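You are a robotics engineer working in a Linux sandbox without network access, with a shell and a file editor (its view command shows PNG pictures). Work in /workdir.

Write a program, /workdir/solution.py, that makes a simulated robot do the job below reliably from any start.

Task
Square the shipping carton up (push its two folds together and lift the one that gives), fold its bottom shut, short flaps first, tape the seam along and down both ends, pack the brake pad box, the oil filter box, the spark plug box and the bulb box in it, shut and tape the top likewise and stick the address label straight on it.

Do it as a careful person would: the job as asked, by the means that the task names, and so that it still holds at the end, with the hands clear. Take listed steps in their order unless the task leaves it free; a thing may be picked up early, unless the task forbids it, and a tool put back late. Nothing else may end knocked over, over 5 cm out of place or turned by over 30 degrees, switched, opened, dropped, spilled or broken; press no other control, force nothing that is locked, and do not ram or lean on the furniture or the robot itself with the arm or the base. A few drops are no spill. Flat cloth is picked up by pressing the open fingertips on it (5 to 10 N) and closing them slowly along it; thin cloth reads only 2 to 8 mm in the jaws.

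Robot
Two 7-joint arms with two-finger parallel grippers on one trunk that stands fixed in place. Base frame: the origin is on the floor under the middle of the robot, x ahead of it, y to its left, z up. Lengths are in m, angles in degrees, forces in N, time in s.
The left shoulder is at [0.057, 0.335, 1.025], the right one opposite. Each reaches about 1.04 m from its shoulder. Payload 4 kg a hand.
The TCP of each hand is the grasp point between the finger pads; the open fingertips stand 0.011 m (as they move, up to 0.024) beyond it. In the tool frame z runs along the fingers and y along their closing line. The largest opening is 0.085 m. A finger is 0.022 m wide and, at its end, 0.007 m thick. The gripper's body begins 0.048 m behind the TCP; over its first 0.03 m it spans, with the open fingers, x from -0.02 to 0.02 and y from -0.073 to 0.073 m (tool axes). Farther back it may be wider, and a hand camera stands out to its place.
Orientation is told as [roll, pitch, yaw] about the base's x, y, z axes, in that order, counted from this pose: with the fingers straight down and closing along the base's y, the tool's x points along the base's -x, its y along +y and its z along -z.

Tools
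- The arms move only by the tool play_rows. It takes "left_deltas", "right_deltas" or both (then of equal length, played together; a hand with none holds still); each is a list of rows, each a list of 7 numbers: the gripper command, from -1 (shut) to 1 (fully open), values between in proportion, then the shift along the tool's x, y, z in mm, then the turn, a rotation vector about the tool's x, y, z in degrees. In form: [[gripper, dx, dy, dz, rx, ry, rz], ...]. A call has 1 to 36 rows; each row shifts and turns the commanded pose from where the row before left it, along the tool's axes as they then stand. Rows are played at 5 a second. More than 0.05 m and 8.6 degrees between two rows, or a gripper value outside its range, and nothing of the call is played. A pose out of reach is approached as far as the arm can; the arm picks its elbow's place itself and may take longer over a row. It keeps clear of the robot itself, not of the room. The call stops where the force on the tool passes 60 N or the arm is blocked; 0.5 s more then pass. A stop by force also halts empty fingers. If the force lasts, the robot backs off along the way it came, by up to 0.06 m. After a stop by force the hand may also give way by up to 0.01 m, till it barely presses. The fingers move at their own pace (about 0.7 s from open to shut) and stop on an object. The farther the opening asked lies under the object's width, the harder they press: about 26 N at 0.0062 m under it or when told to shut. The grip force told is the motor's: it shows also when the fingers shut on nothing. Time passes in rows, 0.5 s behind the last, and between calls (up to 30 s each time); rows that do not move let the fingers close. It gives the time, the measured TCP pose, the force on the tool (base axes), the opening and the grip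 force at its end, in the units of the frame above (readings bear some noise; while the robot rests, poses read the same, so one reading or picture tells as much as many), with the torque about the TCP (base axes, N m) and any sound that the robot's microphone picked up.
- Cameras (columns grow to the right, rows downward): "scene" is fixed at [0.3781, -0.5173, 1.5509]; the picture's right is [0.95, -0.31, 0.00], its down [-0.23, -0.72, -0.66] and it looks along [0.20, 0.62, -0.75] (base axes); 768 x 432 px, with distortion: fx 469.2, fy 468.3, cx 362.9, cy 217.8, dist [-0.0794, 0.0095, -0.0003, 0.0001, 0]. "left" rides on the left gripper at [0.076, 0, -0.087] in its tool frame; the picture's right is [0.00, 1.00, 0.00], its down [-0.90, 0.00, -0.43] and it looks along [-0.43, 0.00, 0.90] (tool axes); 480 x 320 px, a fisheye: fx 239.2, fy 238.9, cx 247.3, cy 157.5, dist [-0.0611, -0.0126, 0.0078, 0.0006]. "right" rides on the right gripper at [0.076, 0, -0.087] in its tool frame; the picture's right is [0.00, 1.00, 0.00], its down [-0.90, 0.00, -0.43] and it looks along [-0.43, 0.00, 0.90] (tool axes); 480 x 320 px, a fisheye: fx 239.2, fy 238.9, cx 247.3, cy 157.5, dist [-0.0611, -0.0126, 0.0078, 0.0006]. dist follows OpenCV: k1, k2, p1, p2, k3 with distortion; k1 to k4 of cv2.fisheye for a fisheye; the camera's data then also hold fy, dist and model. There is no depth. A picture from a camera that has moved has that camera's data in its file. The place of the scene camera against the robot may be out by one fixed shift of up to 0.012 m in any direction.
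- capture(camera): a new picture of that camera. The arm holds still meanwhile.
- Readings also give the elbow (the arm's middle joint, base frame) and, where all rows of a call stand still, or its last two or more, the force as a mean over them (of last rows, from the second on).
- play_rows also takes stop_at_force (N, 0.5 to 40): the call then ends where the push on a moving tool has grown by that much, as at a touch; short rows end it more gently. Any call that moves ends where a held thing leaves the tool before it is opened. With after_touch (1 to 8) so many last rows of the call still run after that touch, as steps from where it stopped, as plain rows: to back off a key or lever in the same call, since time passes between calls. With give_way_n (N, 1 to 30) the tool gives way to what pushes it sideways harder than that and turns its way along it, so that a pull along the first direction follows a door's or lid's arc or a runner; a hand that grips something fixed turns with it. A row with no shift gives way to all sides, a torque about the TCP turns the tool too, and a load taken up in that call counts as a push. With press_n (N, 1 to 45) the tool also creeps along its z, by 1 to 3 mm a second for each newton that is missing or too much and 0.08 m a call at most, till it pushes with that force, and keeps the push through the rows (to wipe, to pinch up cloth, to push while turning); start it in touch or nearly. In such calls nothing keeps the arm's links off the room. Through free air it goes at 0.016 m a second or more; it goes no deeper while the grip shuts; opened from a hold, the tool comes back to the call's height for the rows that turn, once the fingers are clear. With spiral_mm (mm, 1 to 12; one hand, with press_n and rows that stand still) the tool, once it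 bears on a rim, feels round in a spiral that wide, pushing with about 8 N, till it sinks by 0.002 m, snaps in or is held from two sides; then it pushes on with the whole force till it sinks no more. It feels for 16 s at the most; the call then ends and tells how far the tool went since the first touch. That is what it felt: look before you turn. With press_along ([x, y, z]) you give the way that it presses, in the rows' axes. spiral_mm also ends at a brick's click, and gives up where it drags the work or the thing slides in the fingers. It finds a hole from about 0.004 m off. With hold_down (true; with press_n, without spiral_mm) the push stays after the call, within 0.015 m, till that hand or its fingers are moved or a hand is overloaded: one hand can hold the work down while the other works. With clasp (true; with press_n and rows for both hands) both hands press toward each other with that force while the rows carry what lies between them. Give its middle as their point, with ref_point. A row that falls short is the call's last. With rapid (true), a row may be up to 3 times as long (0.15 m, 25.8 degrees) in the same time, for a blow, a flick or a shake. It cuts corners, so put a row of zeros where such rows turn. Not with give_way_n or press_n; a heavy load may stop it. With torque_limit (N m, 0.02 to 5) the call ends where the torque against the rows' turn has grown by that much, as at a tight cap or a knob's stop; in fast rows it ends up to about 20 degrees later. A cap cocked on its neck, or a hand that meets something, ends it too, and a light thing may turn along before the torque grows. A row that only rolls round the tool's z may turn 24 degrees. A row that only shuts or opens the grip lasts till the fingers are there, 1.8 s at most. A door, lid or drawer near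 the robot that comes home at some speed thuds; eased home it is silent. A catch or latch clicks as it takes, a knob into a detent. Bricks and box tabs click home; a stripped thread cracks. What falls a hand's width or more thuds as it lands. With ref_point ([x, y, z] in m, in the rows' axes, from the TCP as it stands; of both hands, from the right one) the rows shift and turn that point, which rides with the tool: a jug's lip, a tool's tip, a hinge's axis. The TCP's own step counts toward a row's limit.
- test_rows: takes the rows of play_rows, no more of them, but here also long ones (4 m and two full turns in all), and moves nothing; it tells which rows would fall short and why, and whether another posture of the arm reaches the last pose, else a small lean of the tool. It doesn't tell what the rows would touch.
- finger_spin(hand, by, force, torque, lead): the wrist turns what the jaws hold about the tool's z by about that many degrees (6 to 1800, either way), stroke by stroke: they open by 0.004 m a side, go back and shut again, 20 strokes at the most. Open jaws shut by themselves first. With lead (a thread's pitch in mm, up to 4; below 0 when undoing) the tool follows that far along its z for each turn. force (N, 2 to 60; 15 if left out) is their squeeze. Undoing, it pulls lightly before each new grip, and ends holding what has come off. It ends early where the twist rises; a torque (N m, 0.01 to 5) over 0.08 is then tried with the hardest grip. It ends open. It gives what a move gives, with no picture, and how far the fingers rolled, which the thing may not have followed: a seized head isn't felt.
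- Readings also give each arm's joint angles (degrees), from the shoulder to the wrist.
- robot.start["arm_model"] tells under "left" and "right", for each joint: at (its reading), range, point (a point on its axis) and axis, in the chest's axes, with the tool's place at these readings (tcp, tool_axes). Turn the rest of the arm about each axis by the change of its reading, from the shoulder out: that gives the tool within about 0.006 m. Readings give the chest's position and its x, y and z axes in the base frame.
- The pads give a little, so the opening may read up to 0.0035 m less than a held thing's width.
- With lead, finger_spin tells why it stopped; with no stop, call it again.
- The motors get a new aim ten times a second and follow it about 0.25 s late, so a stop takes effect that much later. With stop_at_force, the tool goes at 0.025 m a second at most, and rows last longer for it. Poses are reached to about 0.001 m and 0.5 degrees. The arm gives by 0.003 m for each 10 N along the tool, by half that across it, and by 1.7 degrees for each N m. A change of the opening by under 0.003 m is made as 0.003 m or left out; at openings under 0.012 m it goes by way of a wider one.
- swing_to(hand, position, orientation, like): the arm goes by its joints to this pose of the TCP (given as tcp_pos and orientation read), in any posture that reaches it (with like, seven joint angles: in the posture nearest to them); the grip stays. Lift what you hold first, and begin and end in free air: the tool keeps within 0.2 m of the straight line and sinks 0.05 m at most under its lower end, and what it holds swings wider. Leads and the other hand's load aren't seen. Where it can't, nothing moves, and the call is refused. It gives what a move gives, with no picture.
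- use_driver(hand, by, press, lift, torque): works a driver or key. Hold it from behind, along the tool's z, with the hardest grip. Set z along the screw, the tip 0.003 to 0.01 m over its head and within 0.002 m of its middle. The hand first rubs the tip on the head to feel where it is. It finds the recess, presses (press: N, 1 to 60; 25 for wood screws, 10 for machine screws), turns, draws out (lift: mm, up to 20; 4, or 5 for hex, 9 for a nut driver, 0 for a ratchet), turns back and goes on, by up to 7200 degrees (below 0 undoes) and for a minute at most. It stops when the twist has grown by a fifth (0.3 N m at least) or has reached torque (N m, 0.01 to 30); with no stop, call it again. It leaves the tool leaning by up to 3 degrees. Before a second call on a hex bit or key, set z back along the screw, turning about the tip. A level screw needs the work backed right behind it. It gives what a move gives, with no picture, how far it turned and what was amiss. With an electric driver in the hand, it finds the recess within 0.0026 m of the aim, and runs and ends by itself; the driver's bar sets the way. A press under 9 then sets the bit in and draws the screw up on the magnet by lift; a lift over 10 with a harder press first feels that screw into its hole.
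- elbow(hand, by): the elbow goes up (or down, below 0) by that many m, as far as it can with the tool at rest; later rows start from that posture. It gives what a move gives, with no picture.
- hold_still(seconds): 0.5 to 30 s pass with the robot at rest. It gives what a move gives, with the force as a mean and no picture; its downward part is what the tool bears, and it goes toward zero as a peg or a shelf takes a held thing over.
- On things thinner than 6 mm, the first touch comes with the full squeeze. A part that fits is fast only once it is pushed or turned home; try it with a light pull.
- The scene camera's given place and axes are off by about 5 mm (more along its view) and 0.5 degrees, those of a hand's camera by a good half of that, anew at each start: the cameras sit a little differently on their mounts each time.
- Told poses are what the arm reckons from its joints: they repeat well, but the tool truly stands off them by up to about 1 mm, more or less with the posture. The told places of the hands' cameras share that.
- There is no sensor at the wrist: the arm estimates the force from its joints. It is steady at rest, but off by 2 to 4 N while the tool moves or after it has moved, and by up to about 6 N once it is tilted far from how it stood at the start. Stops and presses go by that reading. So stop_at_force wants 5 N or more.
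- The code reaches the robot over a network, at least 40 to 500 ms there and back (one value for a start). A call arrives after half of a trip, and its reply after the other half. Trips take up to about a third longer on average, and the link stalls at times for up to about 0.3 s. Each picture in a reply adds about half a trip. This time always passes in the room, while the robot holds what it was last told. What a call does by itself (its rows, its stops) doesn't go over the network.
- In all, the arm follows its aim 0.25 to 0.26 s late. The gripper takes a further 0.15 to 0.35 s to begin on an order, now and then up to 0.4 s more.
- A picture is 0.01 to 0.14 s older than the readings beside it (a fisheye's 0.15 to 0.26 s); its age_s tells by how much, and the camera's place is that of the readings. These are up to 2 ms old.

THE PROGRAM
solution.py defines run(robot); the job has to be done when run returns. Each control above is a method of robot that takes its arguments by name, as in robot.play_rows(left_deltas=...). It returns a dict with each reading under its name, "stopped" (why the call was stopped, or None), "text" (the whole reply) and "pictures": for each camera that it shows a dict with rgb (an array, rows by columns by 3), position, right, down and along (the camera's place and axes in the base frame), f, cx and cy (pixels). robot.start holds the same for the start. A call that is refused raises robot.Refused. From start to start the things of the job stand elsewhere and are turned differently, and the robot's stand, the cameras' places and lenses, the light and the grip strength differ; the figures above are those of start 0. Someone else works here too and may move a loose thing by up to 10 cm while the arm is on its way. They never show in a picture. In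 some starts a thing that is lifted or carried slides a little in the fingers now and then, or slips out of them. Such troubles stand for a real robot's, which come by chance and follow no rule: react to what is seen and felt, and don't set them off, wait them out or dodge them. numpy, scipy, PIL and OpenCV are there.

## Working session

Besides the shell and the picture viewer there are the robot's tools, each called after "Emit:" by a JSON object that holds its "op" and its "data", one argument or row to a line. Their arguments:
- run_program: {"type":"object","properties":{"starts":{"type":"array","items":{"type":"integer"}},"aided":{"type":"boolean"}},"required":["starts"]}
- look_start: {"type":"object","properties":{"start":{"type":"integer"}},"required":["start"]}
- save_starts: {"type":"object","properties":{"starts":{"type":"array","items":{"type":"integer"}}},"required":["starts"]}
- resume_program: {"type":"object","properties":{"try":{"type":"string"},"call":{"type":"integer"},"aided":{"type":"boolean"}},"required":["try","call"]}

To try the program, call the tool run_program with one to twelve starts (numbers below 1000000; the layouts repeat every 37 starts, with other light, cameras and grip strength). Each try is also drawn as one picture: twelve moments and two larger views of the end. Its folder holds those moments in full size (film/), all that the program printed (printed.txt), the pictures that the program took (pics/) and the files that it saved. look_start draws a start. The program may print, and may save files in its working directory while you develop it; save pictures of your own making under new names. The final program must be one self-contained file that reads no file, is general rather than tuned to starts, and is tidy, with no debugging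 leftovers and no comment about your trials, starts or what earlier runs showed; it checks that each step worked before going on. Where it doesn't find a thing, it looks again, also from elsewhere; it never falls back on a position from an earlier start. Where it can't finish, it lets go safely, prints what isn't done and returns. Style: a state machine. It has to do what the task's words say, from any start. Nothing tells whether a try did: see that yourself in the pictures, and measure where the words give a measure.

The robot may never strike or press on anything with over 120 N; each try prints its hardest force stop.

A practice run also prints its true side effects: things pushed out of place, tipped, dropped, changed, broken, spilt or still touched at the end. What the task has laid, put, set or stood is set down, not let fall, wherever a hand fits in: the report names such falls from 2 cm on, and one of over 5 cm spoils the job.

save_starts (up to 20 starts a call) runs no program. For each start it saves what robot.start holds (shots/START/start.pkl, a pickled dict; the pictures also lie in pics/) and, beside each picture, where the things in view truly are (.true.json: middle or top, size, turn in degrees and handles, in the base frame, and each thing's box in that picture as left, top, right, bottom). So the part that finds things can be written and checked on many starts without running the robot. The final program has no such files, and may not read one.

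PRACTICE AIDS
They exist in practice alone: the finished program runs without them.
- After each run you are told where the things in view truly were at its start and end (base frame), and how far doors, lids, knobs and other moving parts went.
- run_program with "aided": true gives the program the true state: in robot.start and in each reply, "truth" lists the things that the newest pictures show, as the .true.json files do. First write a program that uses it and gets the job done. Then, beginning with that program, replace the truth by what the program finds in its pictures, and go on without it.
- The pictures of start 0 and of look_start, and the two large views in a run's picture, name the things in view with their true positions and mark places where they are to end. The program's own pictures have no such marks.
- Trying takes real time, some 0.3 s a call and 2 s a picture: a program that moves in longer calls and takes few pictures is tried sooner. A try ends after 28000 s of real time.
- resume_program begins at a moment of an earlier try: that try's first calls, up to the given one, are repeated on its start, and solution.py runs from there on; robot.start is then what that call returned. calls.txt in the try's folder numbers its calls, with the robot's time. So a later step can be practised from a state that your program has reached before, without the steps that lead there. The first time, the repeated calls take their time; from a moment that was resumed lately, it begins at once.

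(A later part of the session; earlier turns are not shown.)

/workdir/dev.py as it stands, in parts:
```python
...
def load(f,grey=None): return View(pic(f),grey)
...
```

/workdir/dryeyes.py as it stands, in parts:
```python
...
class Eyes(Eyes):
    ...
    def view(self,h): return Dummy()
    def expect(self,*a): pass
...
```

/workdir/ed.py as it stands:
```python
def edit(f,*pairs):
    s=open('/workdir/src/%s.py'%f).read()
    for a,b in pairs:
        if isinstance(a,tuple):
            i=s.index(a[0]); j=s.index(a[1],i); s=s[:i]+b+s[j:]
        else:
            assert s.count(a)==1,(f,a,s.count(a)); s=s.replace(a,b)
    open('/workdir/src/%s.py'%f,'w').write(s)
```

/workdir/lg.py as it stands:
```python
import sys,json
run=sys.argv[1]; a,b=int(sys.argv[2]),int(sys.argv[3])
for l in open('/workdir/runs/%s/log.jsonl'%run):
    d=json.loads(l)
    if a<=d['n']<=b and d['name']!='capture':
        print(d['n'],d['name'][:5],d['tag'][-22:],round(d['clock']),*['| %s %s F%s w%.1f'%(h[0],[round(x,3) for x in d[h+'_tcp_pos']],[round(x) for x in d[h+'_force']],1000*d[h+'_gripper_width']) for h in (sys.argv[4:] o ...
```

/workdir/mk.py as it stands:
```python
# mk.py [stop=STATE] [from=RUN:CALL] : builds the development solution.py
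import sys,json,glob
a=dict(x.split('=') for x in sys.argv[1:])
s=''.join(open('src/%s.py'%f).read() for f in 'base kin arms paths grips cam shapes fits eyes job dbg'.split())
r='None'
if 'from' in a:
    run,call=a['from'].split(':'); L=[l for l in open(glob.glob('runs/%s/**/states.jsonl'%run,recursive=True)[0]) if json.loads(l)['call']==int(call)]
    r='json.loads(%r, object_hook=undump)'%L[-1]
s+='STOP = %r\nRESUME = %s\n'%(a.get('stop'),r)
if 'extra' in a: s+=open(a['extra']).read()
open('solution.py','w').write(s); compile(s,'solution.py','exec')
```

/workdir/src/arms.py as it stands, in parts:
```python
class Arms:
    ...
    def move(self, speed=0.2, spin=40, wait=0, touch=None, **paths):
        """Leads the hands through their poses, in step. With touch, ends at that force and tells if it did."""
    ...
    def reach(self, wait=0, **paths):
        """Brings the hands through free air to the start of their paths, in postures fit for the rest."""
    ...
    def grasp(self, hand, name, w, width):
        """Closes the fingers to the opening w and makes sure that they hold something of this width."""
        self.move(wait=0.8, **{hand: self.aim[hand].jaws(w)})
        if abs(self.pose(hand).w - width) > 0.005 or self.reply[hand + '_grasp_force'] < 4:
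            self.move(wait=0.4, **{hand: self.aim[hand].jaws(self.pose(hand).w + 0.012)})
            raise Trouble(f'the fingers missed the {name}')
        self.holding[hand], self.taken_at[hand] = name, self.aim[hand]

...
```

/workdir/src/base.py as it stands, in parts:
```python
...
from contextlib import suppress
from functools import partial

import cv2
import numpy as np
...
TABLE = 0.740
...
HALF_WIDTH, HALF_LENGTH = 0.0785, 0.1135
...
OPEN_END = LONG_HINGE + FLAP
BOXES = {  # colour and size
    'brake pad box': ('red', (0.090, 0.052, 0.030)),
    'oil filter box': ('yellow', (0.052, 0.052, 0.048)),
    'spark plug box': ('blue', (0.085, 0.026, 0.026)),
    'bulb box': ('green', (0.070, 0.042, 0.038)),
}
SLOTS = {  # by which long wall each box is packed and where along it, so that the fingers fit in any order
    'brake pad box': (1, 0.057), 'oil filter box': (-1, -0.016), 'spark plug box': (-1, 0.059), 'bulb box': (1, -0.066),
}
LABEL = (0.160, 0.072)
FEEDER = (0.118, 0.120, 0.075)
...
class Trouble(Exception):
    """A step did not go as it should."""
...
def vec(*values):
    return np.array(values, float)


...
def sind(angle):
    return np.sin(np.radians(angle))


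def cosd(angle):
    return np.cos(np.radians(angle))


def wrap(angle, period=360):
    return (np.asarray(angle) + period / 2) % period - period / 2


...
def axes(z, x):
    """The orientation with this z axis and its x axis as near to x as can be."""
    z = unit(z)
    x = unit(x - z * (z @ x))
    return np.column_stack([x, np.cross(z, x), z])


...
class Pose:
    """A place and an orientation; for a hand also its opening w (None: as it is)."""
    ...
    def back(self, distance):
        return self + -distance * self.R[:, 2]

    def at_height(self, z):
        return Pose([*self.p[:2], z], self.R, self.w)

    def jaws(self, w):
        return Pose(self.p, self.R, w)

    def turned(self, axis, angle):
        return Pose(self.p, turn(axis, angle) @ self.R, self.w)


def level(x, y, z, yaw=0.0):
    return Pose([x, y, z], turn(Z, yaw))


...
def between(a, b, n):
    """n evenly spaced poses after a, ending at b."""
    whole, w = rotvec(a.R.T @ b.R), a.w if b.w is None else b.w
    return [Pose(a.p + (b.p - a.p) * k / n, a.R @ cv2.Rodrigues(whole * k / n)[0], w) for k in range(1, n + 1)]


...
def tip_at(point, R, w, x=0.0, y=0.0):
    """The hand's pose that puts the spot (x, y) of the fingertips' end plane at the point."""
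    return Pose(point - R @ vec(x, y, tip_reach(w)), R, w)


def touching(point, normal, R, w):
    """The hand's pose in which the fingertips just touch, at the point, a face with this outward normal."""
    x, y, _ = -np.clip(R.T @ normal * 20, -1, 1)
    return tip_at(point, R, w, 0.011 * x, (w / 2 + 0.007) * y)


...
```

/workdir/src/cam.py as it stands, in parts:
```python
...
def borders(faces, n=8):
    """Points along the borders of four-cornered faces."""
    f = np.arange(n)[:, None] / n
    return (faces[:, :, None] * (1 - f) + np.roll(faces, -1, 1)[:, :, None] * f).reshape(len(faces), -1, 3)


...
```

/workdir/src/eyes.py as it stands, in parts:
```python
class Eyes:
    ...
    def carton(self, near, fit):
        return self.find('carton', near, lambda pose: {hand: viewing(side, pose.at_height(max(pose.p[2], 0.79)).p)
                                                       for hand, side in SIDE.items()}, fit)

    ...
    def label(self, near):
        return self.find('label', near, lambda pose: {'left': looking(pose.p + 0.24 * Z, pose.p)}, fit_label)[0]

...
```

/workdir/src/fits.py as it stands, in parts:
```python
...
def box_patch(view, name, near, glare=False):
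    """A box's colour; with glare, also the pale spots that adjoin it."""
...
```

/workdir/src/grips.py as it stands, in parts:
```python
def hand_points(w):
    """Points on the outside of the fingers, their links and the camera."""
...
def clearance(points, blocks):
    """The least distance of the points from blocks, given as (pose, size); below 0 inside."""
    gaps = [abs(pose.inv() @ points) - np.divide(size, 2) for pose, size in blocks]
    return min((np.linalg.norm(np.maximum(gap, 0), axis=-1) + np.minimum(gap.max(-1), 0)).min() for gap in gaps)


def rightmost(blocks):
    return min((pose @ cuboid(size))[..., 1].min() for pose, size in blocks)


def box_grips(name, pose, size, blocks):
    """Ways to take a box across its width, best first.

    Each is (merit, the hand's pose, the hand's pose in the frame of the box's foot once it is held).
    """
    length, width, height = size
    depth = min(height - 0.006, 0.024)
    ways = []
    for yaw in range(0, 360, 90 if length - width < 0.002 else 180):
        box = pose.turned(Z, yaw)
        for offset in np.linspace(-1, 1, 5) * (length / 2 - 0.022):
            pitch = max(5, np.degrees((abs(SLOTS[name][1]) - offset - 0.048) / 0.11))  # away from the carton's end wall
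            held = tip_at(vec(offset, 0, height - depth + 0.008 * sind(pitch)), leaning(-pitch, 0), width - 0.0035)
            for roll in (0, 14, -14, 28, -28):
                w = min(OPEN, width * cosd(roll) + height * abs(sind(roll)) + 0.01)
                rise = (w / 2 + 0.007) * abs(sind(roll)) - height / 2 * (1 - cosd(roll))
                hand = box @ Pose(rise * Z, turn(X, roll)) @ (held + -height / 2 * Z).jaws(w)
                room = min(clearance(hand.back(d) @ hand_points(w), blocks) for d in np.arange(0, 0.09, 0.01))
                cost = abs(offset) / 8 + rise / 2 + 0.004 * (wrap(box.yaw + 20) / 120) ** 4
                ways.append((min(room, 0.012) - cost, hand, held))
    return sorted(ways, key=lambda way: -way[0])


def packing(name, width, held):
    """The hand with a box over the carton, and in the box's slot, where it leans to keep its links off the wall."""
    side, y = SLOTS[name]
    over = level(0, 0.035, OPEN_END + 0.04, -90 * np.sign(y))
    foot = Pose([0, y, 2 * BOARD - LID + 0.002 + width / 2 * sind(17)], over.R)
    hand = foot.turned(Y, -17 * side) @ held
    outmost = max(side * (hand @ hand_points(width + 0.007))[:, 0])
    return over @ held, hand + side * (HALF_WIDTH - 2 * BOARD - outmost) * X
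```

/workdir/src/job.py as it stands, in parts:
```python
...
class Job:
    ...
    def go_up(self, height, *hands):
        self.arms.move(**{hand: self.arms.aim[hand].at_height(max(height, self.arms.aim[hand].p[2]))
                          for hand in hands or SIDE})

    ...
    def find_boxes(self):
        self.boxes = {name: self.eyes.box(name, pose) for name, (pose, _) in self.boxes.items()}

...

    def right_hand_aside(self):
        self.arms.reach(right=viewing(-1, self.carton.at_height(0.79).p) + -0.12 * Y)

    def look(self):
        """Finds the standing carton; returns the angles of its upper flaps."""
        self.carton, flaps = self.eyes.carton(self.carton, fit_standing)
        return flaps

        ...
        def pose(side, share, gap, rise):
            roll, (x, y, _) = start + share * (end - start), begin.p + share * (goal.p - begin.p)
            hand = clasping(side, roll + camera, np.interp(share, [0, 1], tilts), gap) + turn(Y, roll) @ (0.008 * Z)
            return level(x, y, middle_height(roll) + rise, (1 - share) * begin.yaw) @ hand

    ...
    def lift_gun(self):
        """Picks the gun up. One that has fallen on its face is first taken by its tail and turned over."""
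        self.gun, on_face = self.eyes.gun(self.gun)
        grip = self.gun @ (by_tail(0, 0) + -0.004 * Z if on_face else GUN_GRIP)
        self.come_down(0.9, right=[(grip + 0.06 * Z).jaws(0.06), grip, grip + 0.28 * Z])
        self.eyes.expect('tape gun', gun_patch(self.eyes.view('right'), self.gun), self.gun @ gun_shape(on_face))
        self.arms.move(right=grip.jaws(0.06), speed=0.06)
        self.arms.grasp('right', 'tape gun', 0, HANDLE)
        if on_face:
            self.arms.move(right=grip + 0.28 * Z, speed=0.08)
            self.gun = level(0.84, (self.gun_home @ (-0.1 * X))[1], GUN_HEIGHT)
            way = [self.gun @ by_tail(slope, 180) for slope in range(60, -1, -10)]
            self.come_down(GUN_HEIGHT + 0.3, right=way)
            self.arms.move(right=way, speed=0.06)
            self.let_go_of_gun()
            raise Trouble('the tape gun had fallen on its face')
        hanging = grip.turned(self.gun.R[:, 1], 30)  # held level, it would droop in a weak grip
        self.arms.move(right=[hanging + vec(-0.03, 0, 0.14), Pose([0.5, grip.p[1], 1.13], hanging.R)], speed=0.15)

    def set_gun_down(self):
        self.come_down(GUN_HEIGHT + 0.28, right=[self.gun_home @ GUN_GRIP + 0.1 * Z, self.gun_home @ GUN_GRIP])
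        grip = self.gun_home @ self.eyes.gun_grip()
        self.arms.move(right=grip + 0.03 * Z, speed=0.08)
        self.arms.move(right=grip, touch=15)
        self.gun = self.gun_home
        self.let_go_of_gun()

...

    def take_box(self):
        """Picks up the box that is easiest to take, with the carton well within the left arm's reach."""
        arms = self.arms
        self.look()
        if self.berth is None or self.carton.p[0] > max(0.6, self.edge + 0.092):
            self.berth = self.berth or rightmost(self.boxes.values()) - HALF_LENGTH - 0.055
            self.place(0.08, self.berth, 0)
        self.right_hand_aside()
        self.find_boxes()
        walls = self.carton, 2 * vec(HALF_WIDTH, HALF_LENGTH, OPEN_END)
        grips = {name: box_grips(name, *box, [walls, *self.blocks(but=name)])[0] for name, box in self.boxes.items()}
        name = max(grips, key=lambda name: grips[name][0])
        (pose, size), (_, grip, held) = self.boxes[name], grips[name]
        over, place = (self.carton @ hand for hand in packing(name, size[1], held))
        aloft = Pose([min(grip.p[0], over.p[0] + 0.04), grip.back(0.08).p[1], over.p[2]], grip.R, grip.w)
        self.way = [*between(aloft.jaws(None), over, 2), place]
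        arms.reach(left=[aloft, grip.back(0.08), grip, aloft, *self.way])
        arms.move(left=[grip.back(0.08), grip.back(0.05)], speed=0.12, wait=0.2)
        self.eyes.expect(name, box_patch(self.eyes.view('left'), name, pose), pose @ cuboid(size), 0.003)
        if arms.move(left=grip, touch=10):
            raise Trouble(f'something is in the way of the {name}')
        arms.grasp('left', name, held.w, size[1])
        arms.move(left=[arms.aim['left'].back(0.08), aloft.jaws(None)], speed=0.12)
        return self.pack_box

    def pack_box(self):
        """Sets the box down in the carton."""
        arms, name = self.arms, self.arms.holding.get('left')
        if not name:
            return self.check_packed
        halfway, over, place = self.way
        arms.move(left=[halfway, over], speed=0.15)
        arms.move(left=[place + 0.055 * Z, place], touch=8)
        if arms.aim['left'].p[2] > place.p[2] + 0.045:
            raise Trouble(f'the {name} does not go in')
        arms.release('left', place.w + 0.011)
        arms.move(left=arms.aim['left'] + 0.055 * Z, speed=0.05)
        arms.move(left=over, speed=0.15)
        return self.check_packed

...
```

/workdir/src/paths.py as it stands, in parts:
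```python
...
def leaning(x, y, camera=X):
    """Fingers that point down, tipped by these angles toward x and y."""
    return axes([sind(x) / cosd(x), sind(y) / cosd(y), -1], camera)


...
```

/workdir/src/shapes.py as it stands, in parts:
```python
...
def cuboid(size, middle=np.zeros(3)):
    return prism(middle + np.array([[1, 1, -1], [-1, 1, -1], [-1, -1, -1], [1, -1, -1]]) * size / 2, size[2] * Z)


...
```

View /workdir/v/a.png

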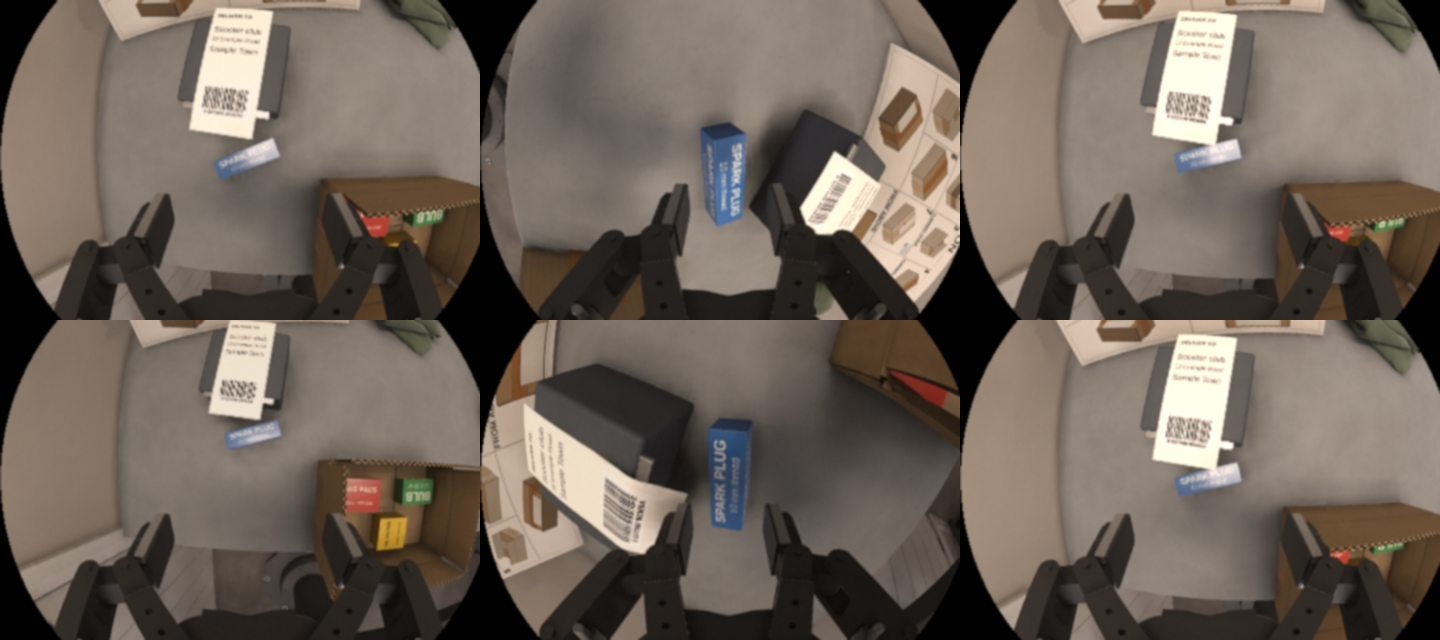

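```bash
cd /workdir && cp -r src old/src_062 && python3 - <<'E'
from ed import *
edit('grips',(("def box_grips","def packing"),'''def box_grips(name, pose, size, blocks):
    """The ways to take a box across its width for which the hand has room.

    Each is (merit, the hand's pose, the hand's pose in the frame of the box's foot once it is held).
    """
    length, width, height = size
    depth = min(height - 0.006, 0.024)
    for yaw in range(0, 360, 90 if length - width < 0.002 else 180):
        foot = pose.turned(Z, yaw).at_height(TABLE)
        for offset in np.linspace(-1, 1, 5) * (length / 2 - 0.022):
            pitch = max(5, np.degrees((abs(SLOTS[name][1]) - offset - 0.048) / 0.11))  # away from the carton's end wall
            held = tip_at(vec(offset, 0, height - depth + 0.008 * sind(pitch)), leaning(-pitch, 0), width - 0.0035)
            hand = foot @ held.jaws(width + 0.01)
            room = min(clearance(hand.back(d) @ hand_points(hand.w), blocks) for d in np.arange(0, 0.09, 0.01))
            if room > 0.003:
                yield min(room, 0.012) - abs(offset) / 8 - 0.004 * (wrap(foot.yaw + 20) / 120) ** 4, hand, held


def box_drags(name, pose, size, blocks):
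    """The ways to draw a box along the table with the fingertips on its top, each as (merit, start, end)."""
    for quarter, camera, lean, distance in product(range(4), (1, -1), (15, 30, 45), (0.03, 0.06)):
        out = pose.turned(Z, 90 * quarter).R[:, 0]
        spot = pose.p + (size[2] / 2 - 0.002) * Z - (size[quarter % 2] / 2 - 0.006) * out  # so far back, it won't tip
        hand = touching(spot, Z, axes(-cosd(lean) * Z - sind(lean) * out, camera * out), 0.01)
        end, shift = hand + distance * out, distance * out
        room = min(clearance(place @ hand_points(hand.w), blocks)
                   for place in [*between(hand.back(0.09), hand, 9), *between(hand, end, 4)])
        room = min(room, clearance((pose + shift) @ borders(cuboid(size)), blocks))
        freed = any(box_grips(name, pose + shift, size, blocks))
        yield min(room, 0.012) + 0.01 * freed - lean / 30000 - distance / 100 - 0.001 * camera * -out[0], hand, end


'''))
edit('base',("from functools import partial\n","from functools import partial\nfrom itertools import product\n"))
E
cat > t.py <<'E'
from dev import *
LAY=json.load(open('layouts.json'))
for N in range(37):
    L=LAY[str(N)]; label=level(*L['label']); boxes={k:(level(*v),BOXES[k][1]) for k,v in L['boxes'].items()}
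    wall=max(p.p[1] for p,_ in boxes.values())+0.115
    C=level(L['edge']+0.08,rightmost(boxes.values())-HALF_LENGTH-0.055,0.79)
    def blocks(but): return [(C,2*vec(HALF_WIDTH,HALF_LENGTH,OPEN_END)),(label + -0.003 * Z, (*LABEL, 0.01)), (label.at_height(TABLE + FEEDER[2] / 2), FEEDER),(Pose([0, wall + 0.5, 0]), (4, 1, 4)), *(b for n,b in boxes.items() if n!=but)]
    out=''
    while boxes:
        G=[(*g,n) for n,b in boxes.items() for g in box_grips(n,*b,blocks(n))]
        if G:
            m,h,held,n=max(G,key=lambda g:g[0]); r=min(clearance(h.back(d) @ hand_points(h.w), blocks(n)) for d in np.arange(0, 0.09, 0.01)); out+=' %s %.0f/%.0f y%d'%(n[:3],1000*r,1000*m,h.yaw); del boxes[n]
        else:
            t=time.time(); D=[(*g,n) for n,b in boxes.items() for g in box_drags(n,*b,blocks(n))]; m,a,b,n=max(D,key=lambda g:g[0]); out+=' DRAG %s %.0f %s z%s x%s %.1fs'%(n[:3],1000*m,(b.p-a.p).round(3),a.R[:,2].round(2),a.R[:,0].round(1),time.time()-t); boxes[n]=(boxes[n][0]+(b.p-a.p),boxes[n][1])
    print(N,'wall %.0f'%(1000*(L['wall']-wall)),out)
E
python3 t.py
```

```text
0 wall 8  spa 38/12 y-46 oil 41/12 y10 bul 32/12 y-68 bra 59/7 y104
1 wall 22  oil 49/12 y-20 bra 47/12 y-23 bul 12/9 y83 spa 8/6 y-41
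2 wall 27  oil 23/12 y-13 bul 50/12 y-81 bra 40/11 y73 spa 11/9 y74
3 wall 11  oil 44/12 y-46 bul 21/12 y-85 spa 13/11 y-96 bra 67/6 y115
4 wall 44  oil 31/12 y-20 bul 55/12 y-76 spa 15/12 y41 bra 60/11 y68
5 wall 46  oil 37/12 y-12 bra 32/12 y-37 bul 32/12 y-81 spa 21/9 y90
6 wall 29  oil 31/12 y-23 spa 19/12 y-6 bra 41/12 y6 bul 42/12 y-66
7 wall 33  oil 43/12 y5 bul 73/11 y-99 spa 11/11 y-81 bra 57/10 y86
8 wall 25  oil 32/12 y-20 spa 19/12 y4 bul 50/12 y-81 bra 57/9 y95
9 wall 11  spa 23/12 y-12 oil 38/12 y-37 bul 76/10 y-118 bra 60/6 y111
10 wall 56  oil 35/12 y-12 bul 32/12 y-81 bra 33/9 y90 spa 21/9 y90
11 wall 33  oil 18/12 y-6 bra 26/12 y16 spa 26/12 y33 bul 59/12 y-86
12 wall -7  oil 27/12 y-18 bul 48/12 y-87 bra 39/9 y95 spa 11/3 y110
13 wall 23  bra 16/12 y-45 oil 42/12 y18 bul 33/12 y-89 spa 39/9 y89
14 wall 23  spa 22/12 y-10 oil 34/12 y4 bul 27/12 y-89 bra 56/9 y89
15 wall 25  oil 45/12 y1 spa 26/12 y-59 bra 34/12 y25 bul 55/12 y-74
16 wall 24  oil 43/12 y-3 spa 26/12 y16 bra 21/12 y-59 bul 18/12 y-67
17 wall 57  oil 29/12 y0 bul 29/12 y-69 spa 19/11 y52 bra 58/8 y98
18 wall 35  oil 37/12 y-10 spa 31/12 y-68 bul 40/12 y-82 bra 59/8 y99
19 wall 26  oil 30/12 y-20 bra 49/12 y28 bul 40/12 y-71 spa 30/10 y74
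20 wall 1  bra 19/12 y-17 oil 57/12 y-5 spa 21/12 y-83 bul 80/12 y-89
21 wall 58  bra 13/12 y-4 oil 43/12 y6 spa 36/12 y-64 bul 20/12 y-80
22 wall 39  bra 15/12 y-7 oil 54/12 y-3 bul 29/12 y-71 DRAG spa 22 [-0.03   0.005  0.   ] z[ 0.26 -0.04 -0.97] x[ 1.  -0.2  0.3] 1.0s spa 23/10 y81
23 wall 10  oil 13/12 y-12 bul 27/12 y-69 bra 26/7 y109 spa 7/6 y-31
24 wall 25  oil 33/12 y-14 bul 40/11 y-95 bra 10/10 y-72 DRAG spa 20 [-0.028 -0.011  0.   ] z[ 0.46  0.19 -0.87] x[0.8 0.3 0.5] 1.1s spa 14/4 y111
25 wall 50  oil 32/12 y-18 bul 45/12 y-81 bra 5/5 y-57 spa 5/4 y-95
26 wall 38  oil 38/12 y-38 bra 46/12 y26 spa 24/12 y-67 DRAG bul 22 [-0.029  0.007  0.   ] z[ 0.25 -0.06 -0.97] x[ 0.9 -0.2  0.3] 0.8s bul 25/11 y-103
27 wall 21  oil 56/12 y-20 bra 23/12 y13 bul 45/11 y-93 DRAG spa 22 [-0.03  -0.005  0.   ] z[ 0.25  0.04 -0.97] x[1.  0.2 0.3] 0.9s spa 13/12 y-80
28 wall -10  spa 26/12 y-2 oil 41/12 y3 bra 42/12 y33 bul 49/12 y-73
29 wall 42  oil 39/12 y-23 bra 26/12 y-34 bul 48/12 y-75 spa 33/12 y38
30 wall 48  oil 38/12 y12 bra 19/12 y-76 bul 23/12 y-80 spa 24/12 y-87
31 wall 40  bra 16/12 y-22 oil 44/12 y-12 spa 23/12 y-73 bul 32/12 y-81
32 wall 6  oil 28/12 y-22 bul 52/12 y-81 bra 18/9 y91 spa 12/5 y109
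33 wall 62  spa 25/12 y-4 bra 12/12 y0 oil 51/12 y13 bul 27/11 y-113
34 wall 6  spa 29/12 y-20 oil 31/12 y14 bul 56/12 y-75 bra 57/9 y88
35 wall 53  oil 38/12 y-14 bra 44/12 y-26 bul 26/11 y-98 spa 5/0 y81
36 wall 29  oil 35/12 y-12 spa 29/12 y4 bra 58/10 y79 bul 3/1 y-80
```

```bash
cd /workdir && python3 - <<'E'
from ed import *
edit('grips',("if room > 0.003:","if room > 0.005:"),(("def box_drags","def packing"),'''def box_drags(name, pose, size, blocks):
    """The ways to draw a box along the table with the fingertips on its top, each as (merit, name, start, end)."""
    for quarter, camera, lean, distance in product(range(4), (1, -1), (15, 30, 45), (0.035, 0.06)):
        out = pose.turned(Z, 90 * quarter).R[:, 0]
        spot = pose.p + (size[2] / 2 - 0.002) * Z - (size[quarter % 2] / 2 - 0.006) * out  # so far back, it won't tip
        hand = touching(spot, Z, axes(-cosd(lean) * Z - sind(lean) * out, camera * out), 0.02)
        shift = distance * out
        path = [*between(hand.back(0.09), hand, 9), *between(hand, hand + shift, 4)]
        room = min(0.012, clearance((pose + shift) @ borders(cuboid(size)), blocks),
                   *(clearance(place @ hand_points(hand.w), blocks) for place in path))
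        freed = any(box_grips(name, pose + shift, size, blocks))
        yield room + 0.01 * freed + 0.002 * hand.R[0, 0] - lean / 30000 - distance / 100, name, hand, hand + shift


'''),("Each is (merit, the hand's pose,","Each is (merit, name, the hand's pose,"),("120) ** 4, hand, held","120) ** 4, name, hand, held"))
edit('job',(("    def take_box","    def pack_box"),'''    def take_box(self):
        """Picks up the box that is easiest to take, with the carton well within the left arm's reach."""
        arms = self.arms
        self.look()
        if self.berth is None or self.carton.p[0] > max(0.6, self.edge + 0.092):
            self.berth = self.berth or rightmost(self.boxes.values()) - HALF_LENGTH - 0.055
            self.place(0.08, self.berth, 0)
        self.right_hand_aside()
        self.find_boxes()
        if not (best := self.best_way(box_grips)):
            return self.free_box
        name, grip, held = best
        width = self.boxes[name][1][1]
        over, place = (self.carton @ hand for hand in packing(name, width, held))
        aloft = Pose([min(grip.p[0], over.p[0] + 0.04), grip.back(0.08).p[1], over.p[2]], grip.R, grip.w)
        self.way = [*between(aloft.jaws(None), over, 2), place]
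        arms.reach(left=[aloft, grip.back(0.08), grip, aloft, *self.way])
        self.close_in(name, grip)
        arms.grasp('left', name, held.w, width)
        arms.move(left=[arms.aim['left'].back(0.08), aloft.jaws(None)], speed=0.12)
        return self.pack_box

    def free_box(self):
        """Draws a box into the open, when the fingers have room at none."""
        brink = Pose([self.edge - 0.5, 0, TABLE]), (1, 4, 0.024)
        name, start, end = self.best_way(box_drags, brink)
        self.arms.reach(left=[start.back(0.08).at_height(0.98), start.back(0.08), start, end])
        self.close_in(name, start + 0.004 * Z)
        self.arms.move(left=[start, start, end, end, end.back(0.02)], speed=0.03)
        self.go_up(0.98, 'left')
        return self.take_box

'''),("    def right_hand_aside(self):",'''    def best_way(self, ways, *blocks):
        """The best of the ways that there are to handle any one box; empty if there is none."""
        blocks = [*blocks, (self.carton, 2 * vec(HALF_WIDTH, HALF_LENGTH, OPEN_END))]
        found = [way for name, box in self.boxes.items() for way in ways(name, *box, blocks + self.blocks(but=name))]
        return max(found, key=lambda way: way[0], default=())[1:]

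    def close_in(self, name, hand):
        """Brings the left hand down to a box, after a last look at it."""
        pose, size = self.boxes[name]
        self.arms.move(left=[hand.back(0.08), hand.back(0.05)], speed=0.12, wait=0.2)
        self.eyes.expect(name, box_patch(self.eyes.view('left'), name, pose), pose @ cuboid(size), 0.003)
        if self.arms.move(left=hand, touch=10):
            raise Trouble(f'something is in the way of the {name}')

    def right_hand_aside(self):'''))
E
sed -i "s/^free_end=.*/free_end=lambda *a: HALF_WIDTH\/2\n_fb=Job.free_box\ndef free_box(self):\n    n,a,b=self.best_way(box_drags,(Pose([self.edge - 0.5, 0, TABLE]), (1, 4, 0.024))); r=_fb(self); self.boxes[n]=(self.boxes[n][0]+(b.p-a.p),self.boxes[n][1]); return r\nJob.free_box=free_box/" dryeyes.py
(timeout 280 python3 dry.py 22 24 26  > d1.txt &) ; timeout 280 python3 dry.py 27 35 36 > d2.txt; sleep 8; cat d1.txt d2.txt | grep "==\|_box"; grep -n "TROUBLE\|gun\|grip" runs/062_start27/out.txt | head -22 | cut -c1-200
```

```text
== 22 t=730  swings 17
== 24 t=743  swings 18
== 26 t=732  swings 15
== 27 t=733  swings 13
   Ttake_box:350                str 3.2 0.2 aa 0.504 hh 999 wall -0.004 sw 0.074
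== 35 t=728  swings 15
== 36 t=730  swings 17
25:# take_gun call 78 t 201.3
28:   see 92 tape gun [0.7804, -0.5218, 0.769, -10.7156] 0.0 0.9 | true ([0.652, -0.446, 0.769], -11.0, 0, [[0.557, -0.444, 0.769]])
30:  ! 98 work:1580/state:1660/take_gun:1376/lift_gun:1260 stopped in row 8 (right hand): the held thing left the tool
31:TROUBLE 98 the tape gun slipped out of the fingers [('take_gun', 1376), ('lift_gun', 1260), ('move', 316)]
32:# take_gun call 100 t 251.7
34:   see 105 tape gun [0.7052, -0.5017, 0.769, 0.7565] 0.0 0.91 | true ([0.562, -0.453, 0.769], 0.0, 0, [[0.469, -0.47, 0.769]])
35:   see 107 tape gun [0.7029, -0.5023, 0.769, 0.6078] 0.0 0.9 | true ([0.562, -0.453, 0.769], 0.0, 0, [[0.469, -0.47, 0.769]])
38:   grip 117 [-3.5  0.  -1.3] droop 12.9 0.87 roller err x 1 z 2 F 20.5
39:   grip 124 [-3.5  0.  -0.5] droop 12.4 0.86 roller err x 1 z 3 F 20.8
40:   grip 126 [-3.1  0.   0.5] droop 12.0 0.84 roller err x 1 z 3 F 21.5
41:   grip 130 [-4.2  0.  -2.9] droop 13.2 0.85 roller err x 1 z 3 F 20.3
42:   grip 134 [-3.5  0.  -2. ] droop 13.7 0.85 roller err x 1 z 2 F 20.7
43:   grip 136 [-3.9  0.  -1.3] droop 14.1 0.85 roller err x 1 z 4 F 20.5
44:   grip 138 [-2.8  0.  -2.4] droop 14.6 0.83 roller err x 2 z 4 F 20.7
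45:   grip 143 [-2.8  0.  -4.7] droop 14.4 0.81 roller err x 1 z 4 F 20.5
46:   grip 145 [-3.8  0.  -5.1] droop 13.8 0.7 roller err x 1 z 5 F 20.1
48:# put_gun_back call 150 t 368.4
49:   grip 156 [-3.9  0.  -0.2] droop 16.4 0.86 roller err x 1 z 1 F 20.3
67:TROUBLE 221 the oil filter box is not where it was [('take_box', 1462), ('expect', 1122)]
97:TROUBLE 311 the fingers missed the spark plug box [('take_box', 1465), ('grasp', 388)]
102:TROUBLE 325 the fingers missed the spark plug box [('take_box', 1465), ('grasp', 388)]
107:TROUBLE 340 the fingers missed the spark plug box [('take_box', 1465), ('grasp', 388)]
```

```bash
cd /workdir && sed -n 116,131p old/src_060/job.py; grep -n "def take_gun" -A16 old/src_060/job.py; python3 lg.py 062_start27 96 100 right | cut -c1-220
```

```text
        self.gun, on_face = self.eyes.gun(self.gun)
        grip = self.gun @ (by_tail(0, 0) + -0.004 * Z if on_face else GUN_GRIP)
        self.come_down(0.9, right=[(grip + 0.06 * Z).jaws(0.06), grip, grip + 0.28 * Z])
        self.eyes.expect('tape gun', gun_patch(self.eyes.view('right'), self.gun), self.gun @ gun_shape(on_face))
        self.arms.move(right=grip.jaws(0.06), speed=0.06)
        self.arms.grasp('right', 'tape gun', 0, HANDLE)
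        self.arms.move(right=grip + 0.05 * Z, speed=0.05)
        self.arms.move(right=grip + 0.28 * Z, speed=0.15)
        if on_face:
            self.gun = level(0.84, (self.gun_home @ (-0.1 * X))[1], GUN_HEIGHT)
            way = [self.gun @ by_tail(slope, 180) for slope in range(60, -1, -10)]
            self.come_down(GUN_HEIGHT + 0.3, right=way)
            self.arms.move(right=way, speed=0.06)
            self.let_go_of_gun()
            raise Trouble('the tape gun had fallen on its face')

243:    def take_gun(self):
244-        """Turns the carton so that the right arm can follow its seam, and picks up the tape gun."""
245-        self.place(max(0.145, 0.6 - self.edge), self.lane, 45)
246-        self.lift_gun()
247-        return self.tape
248-
249-    def tape(self):
250-        """Holds the long flaps shut and runs the gun up one end, along the seam and down the other end."""
251-        arms, carton = self.arms, self.carton
252-        if 'right' not in arms.holding:
253-            return self.take_gun
254-        way = [carton @ gun_at(*station) @ GUN_GRIP for station in TAPE_WAY]
255-        arms.reach(right=[way[0].at_height(1.17), *way])
256-        grip = self.eyes.gun_grip()
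257-        if steps(grip, GUN_GRIP, 0.012, 15) > 1:
258-            self.set_gun_down()
259-            return self.take_gun
96 play_ gun:1376/lift_gun:1249 242 | r [0.608, -0.454, 0.768] F[-1, 1, -2] w60.0 
97 play_ gun:1376/lift_gun:1250 245 | r [0.609, -0.454, 0.769] F[-2, 1, 3] w22.0 
98 play_ gun:1376/lift_gun:1260 248 | r [0.554, -0.455, 0.978] F[-1, 2, -1] w0.0 
99 play_ work:1583/recover:1558 250 | r [0.554, -0.455, 0.977] F[-1, 1, -1] w0.0 
100 play_ work:1583/recover:1558 252 | r [0.555, -0.455, 1.051] F[1, 4, 0] w0.0 
```

```bash
cd /workdir && python3 - <<'E'
from ed import *
edit('job',("""        if on_face:
            self.arms.move(right=grip + 0.28 * Z, speed=0.08)
""","""        self.arms.move(right=grip + 0.05 * Z, speed=0.05)
        self.arms.move(right=grip + 0.28 * Z, speed=0.15)
        if on_face:
"""),(("        hanging = grip","\n    def set_gun_down"),""))
E
sed -n '/def lift_gun/,/def let_go/p' src/job.py | tail -16; timeout 200 python3 dry.py 27 26 | cut -c1-120; python3 mk.py
```

```text
            self.gun = level(0.84, (self.gun_home @ (-0.1 * X))[1], GUN_HEIGHT)
            way = [self.gun @ by_tail(slope, 180) for slope in range(60, -1, -10)]
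            self.come_down(GUN_HEIGHT + 0.3, right=way)
            self.arms.move(right=way, speed=0.06)
            self.let_go_of_gun()
            raise Trouble('the tape gun had fallen on its face')

    def set_gun_down(self):
        self.come_down(GUN_HEIGHT + 0.28, right=[self.gun_home @ GUN_GRIP + 0.1 * Z, self.gun_home @ GUN_GRIP])
        grip = self.gun_home @ self.eyes.gun_grip()
        self.arms.move(right=grip + 0.03 * Z, speed=0.08)
        self.arms.move(right=grip, touch=15)
        self.gun = self.gun_home
        self.let_go_of_gun()

    def let_go_of_gun(self):
== 27 t=734  swings 13
   Bstand:234/look              str 1.1 10.7 aa 0.337 hh 999 wall 0.088 sw 0.029
   Bstand:237/roll:82           str 1.2 10.7 aa 0.409 hh 999 wall 0.087 sw 9.000
   Ttake_box:349                str 3.2 0.2 aa 0.504 hh 999 wall -0.004 sw 0.074
== 26 t=733  swings 15
```

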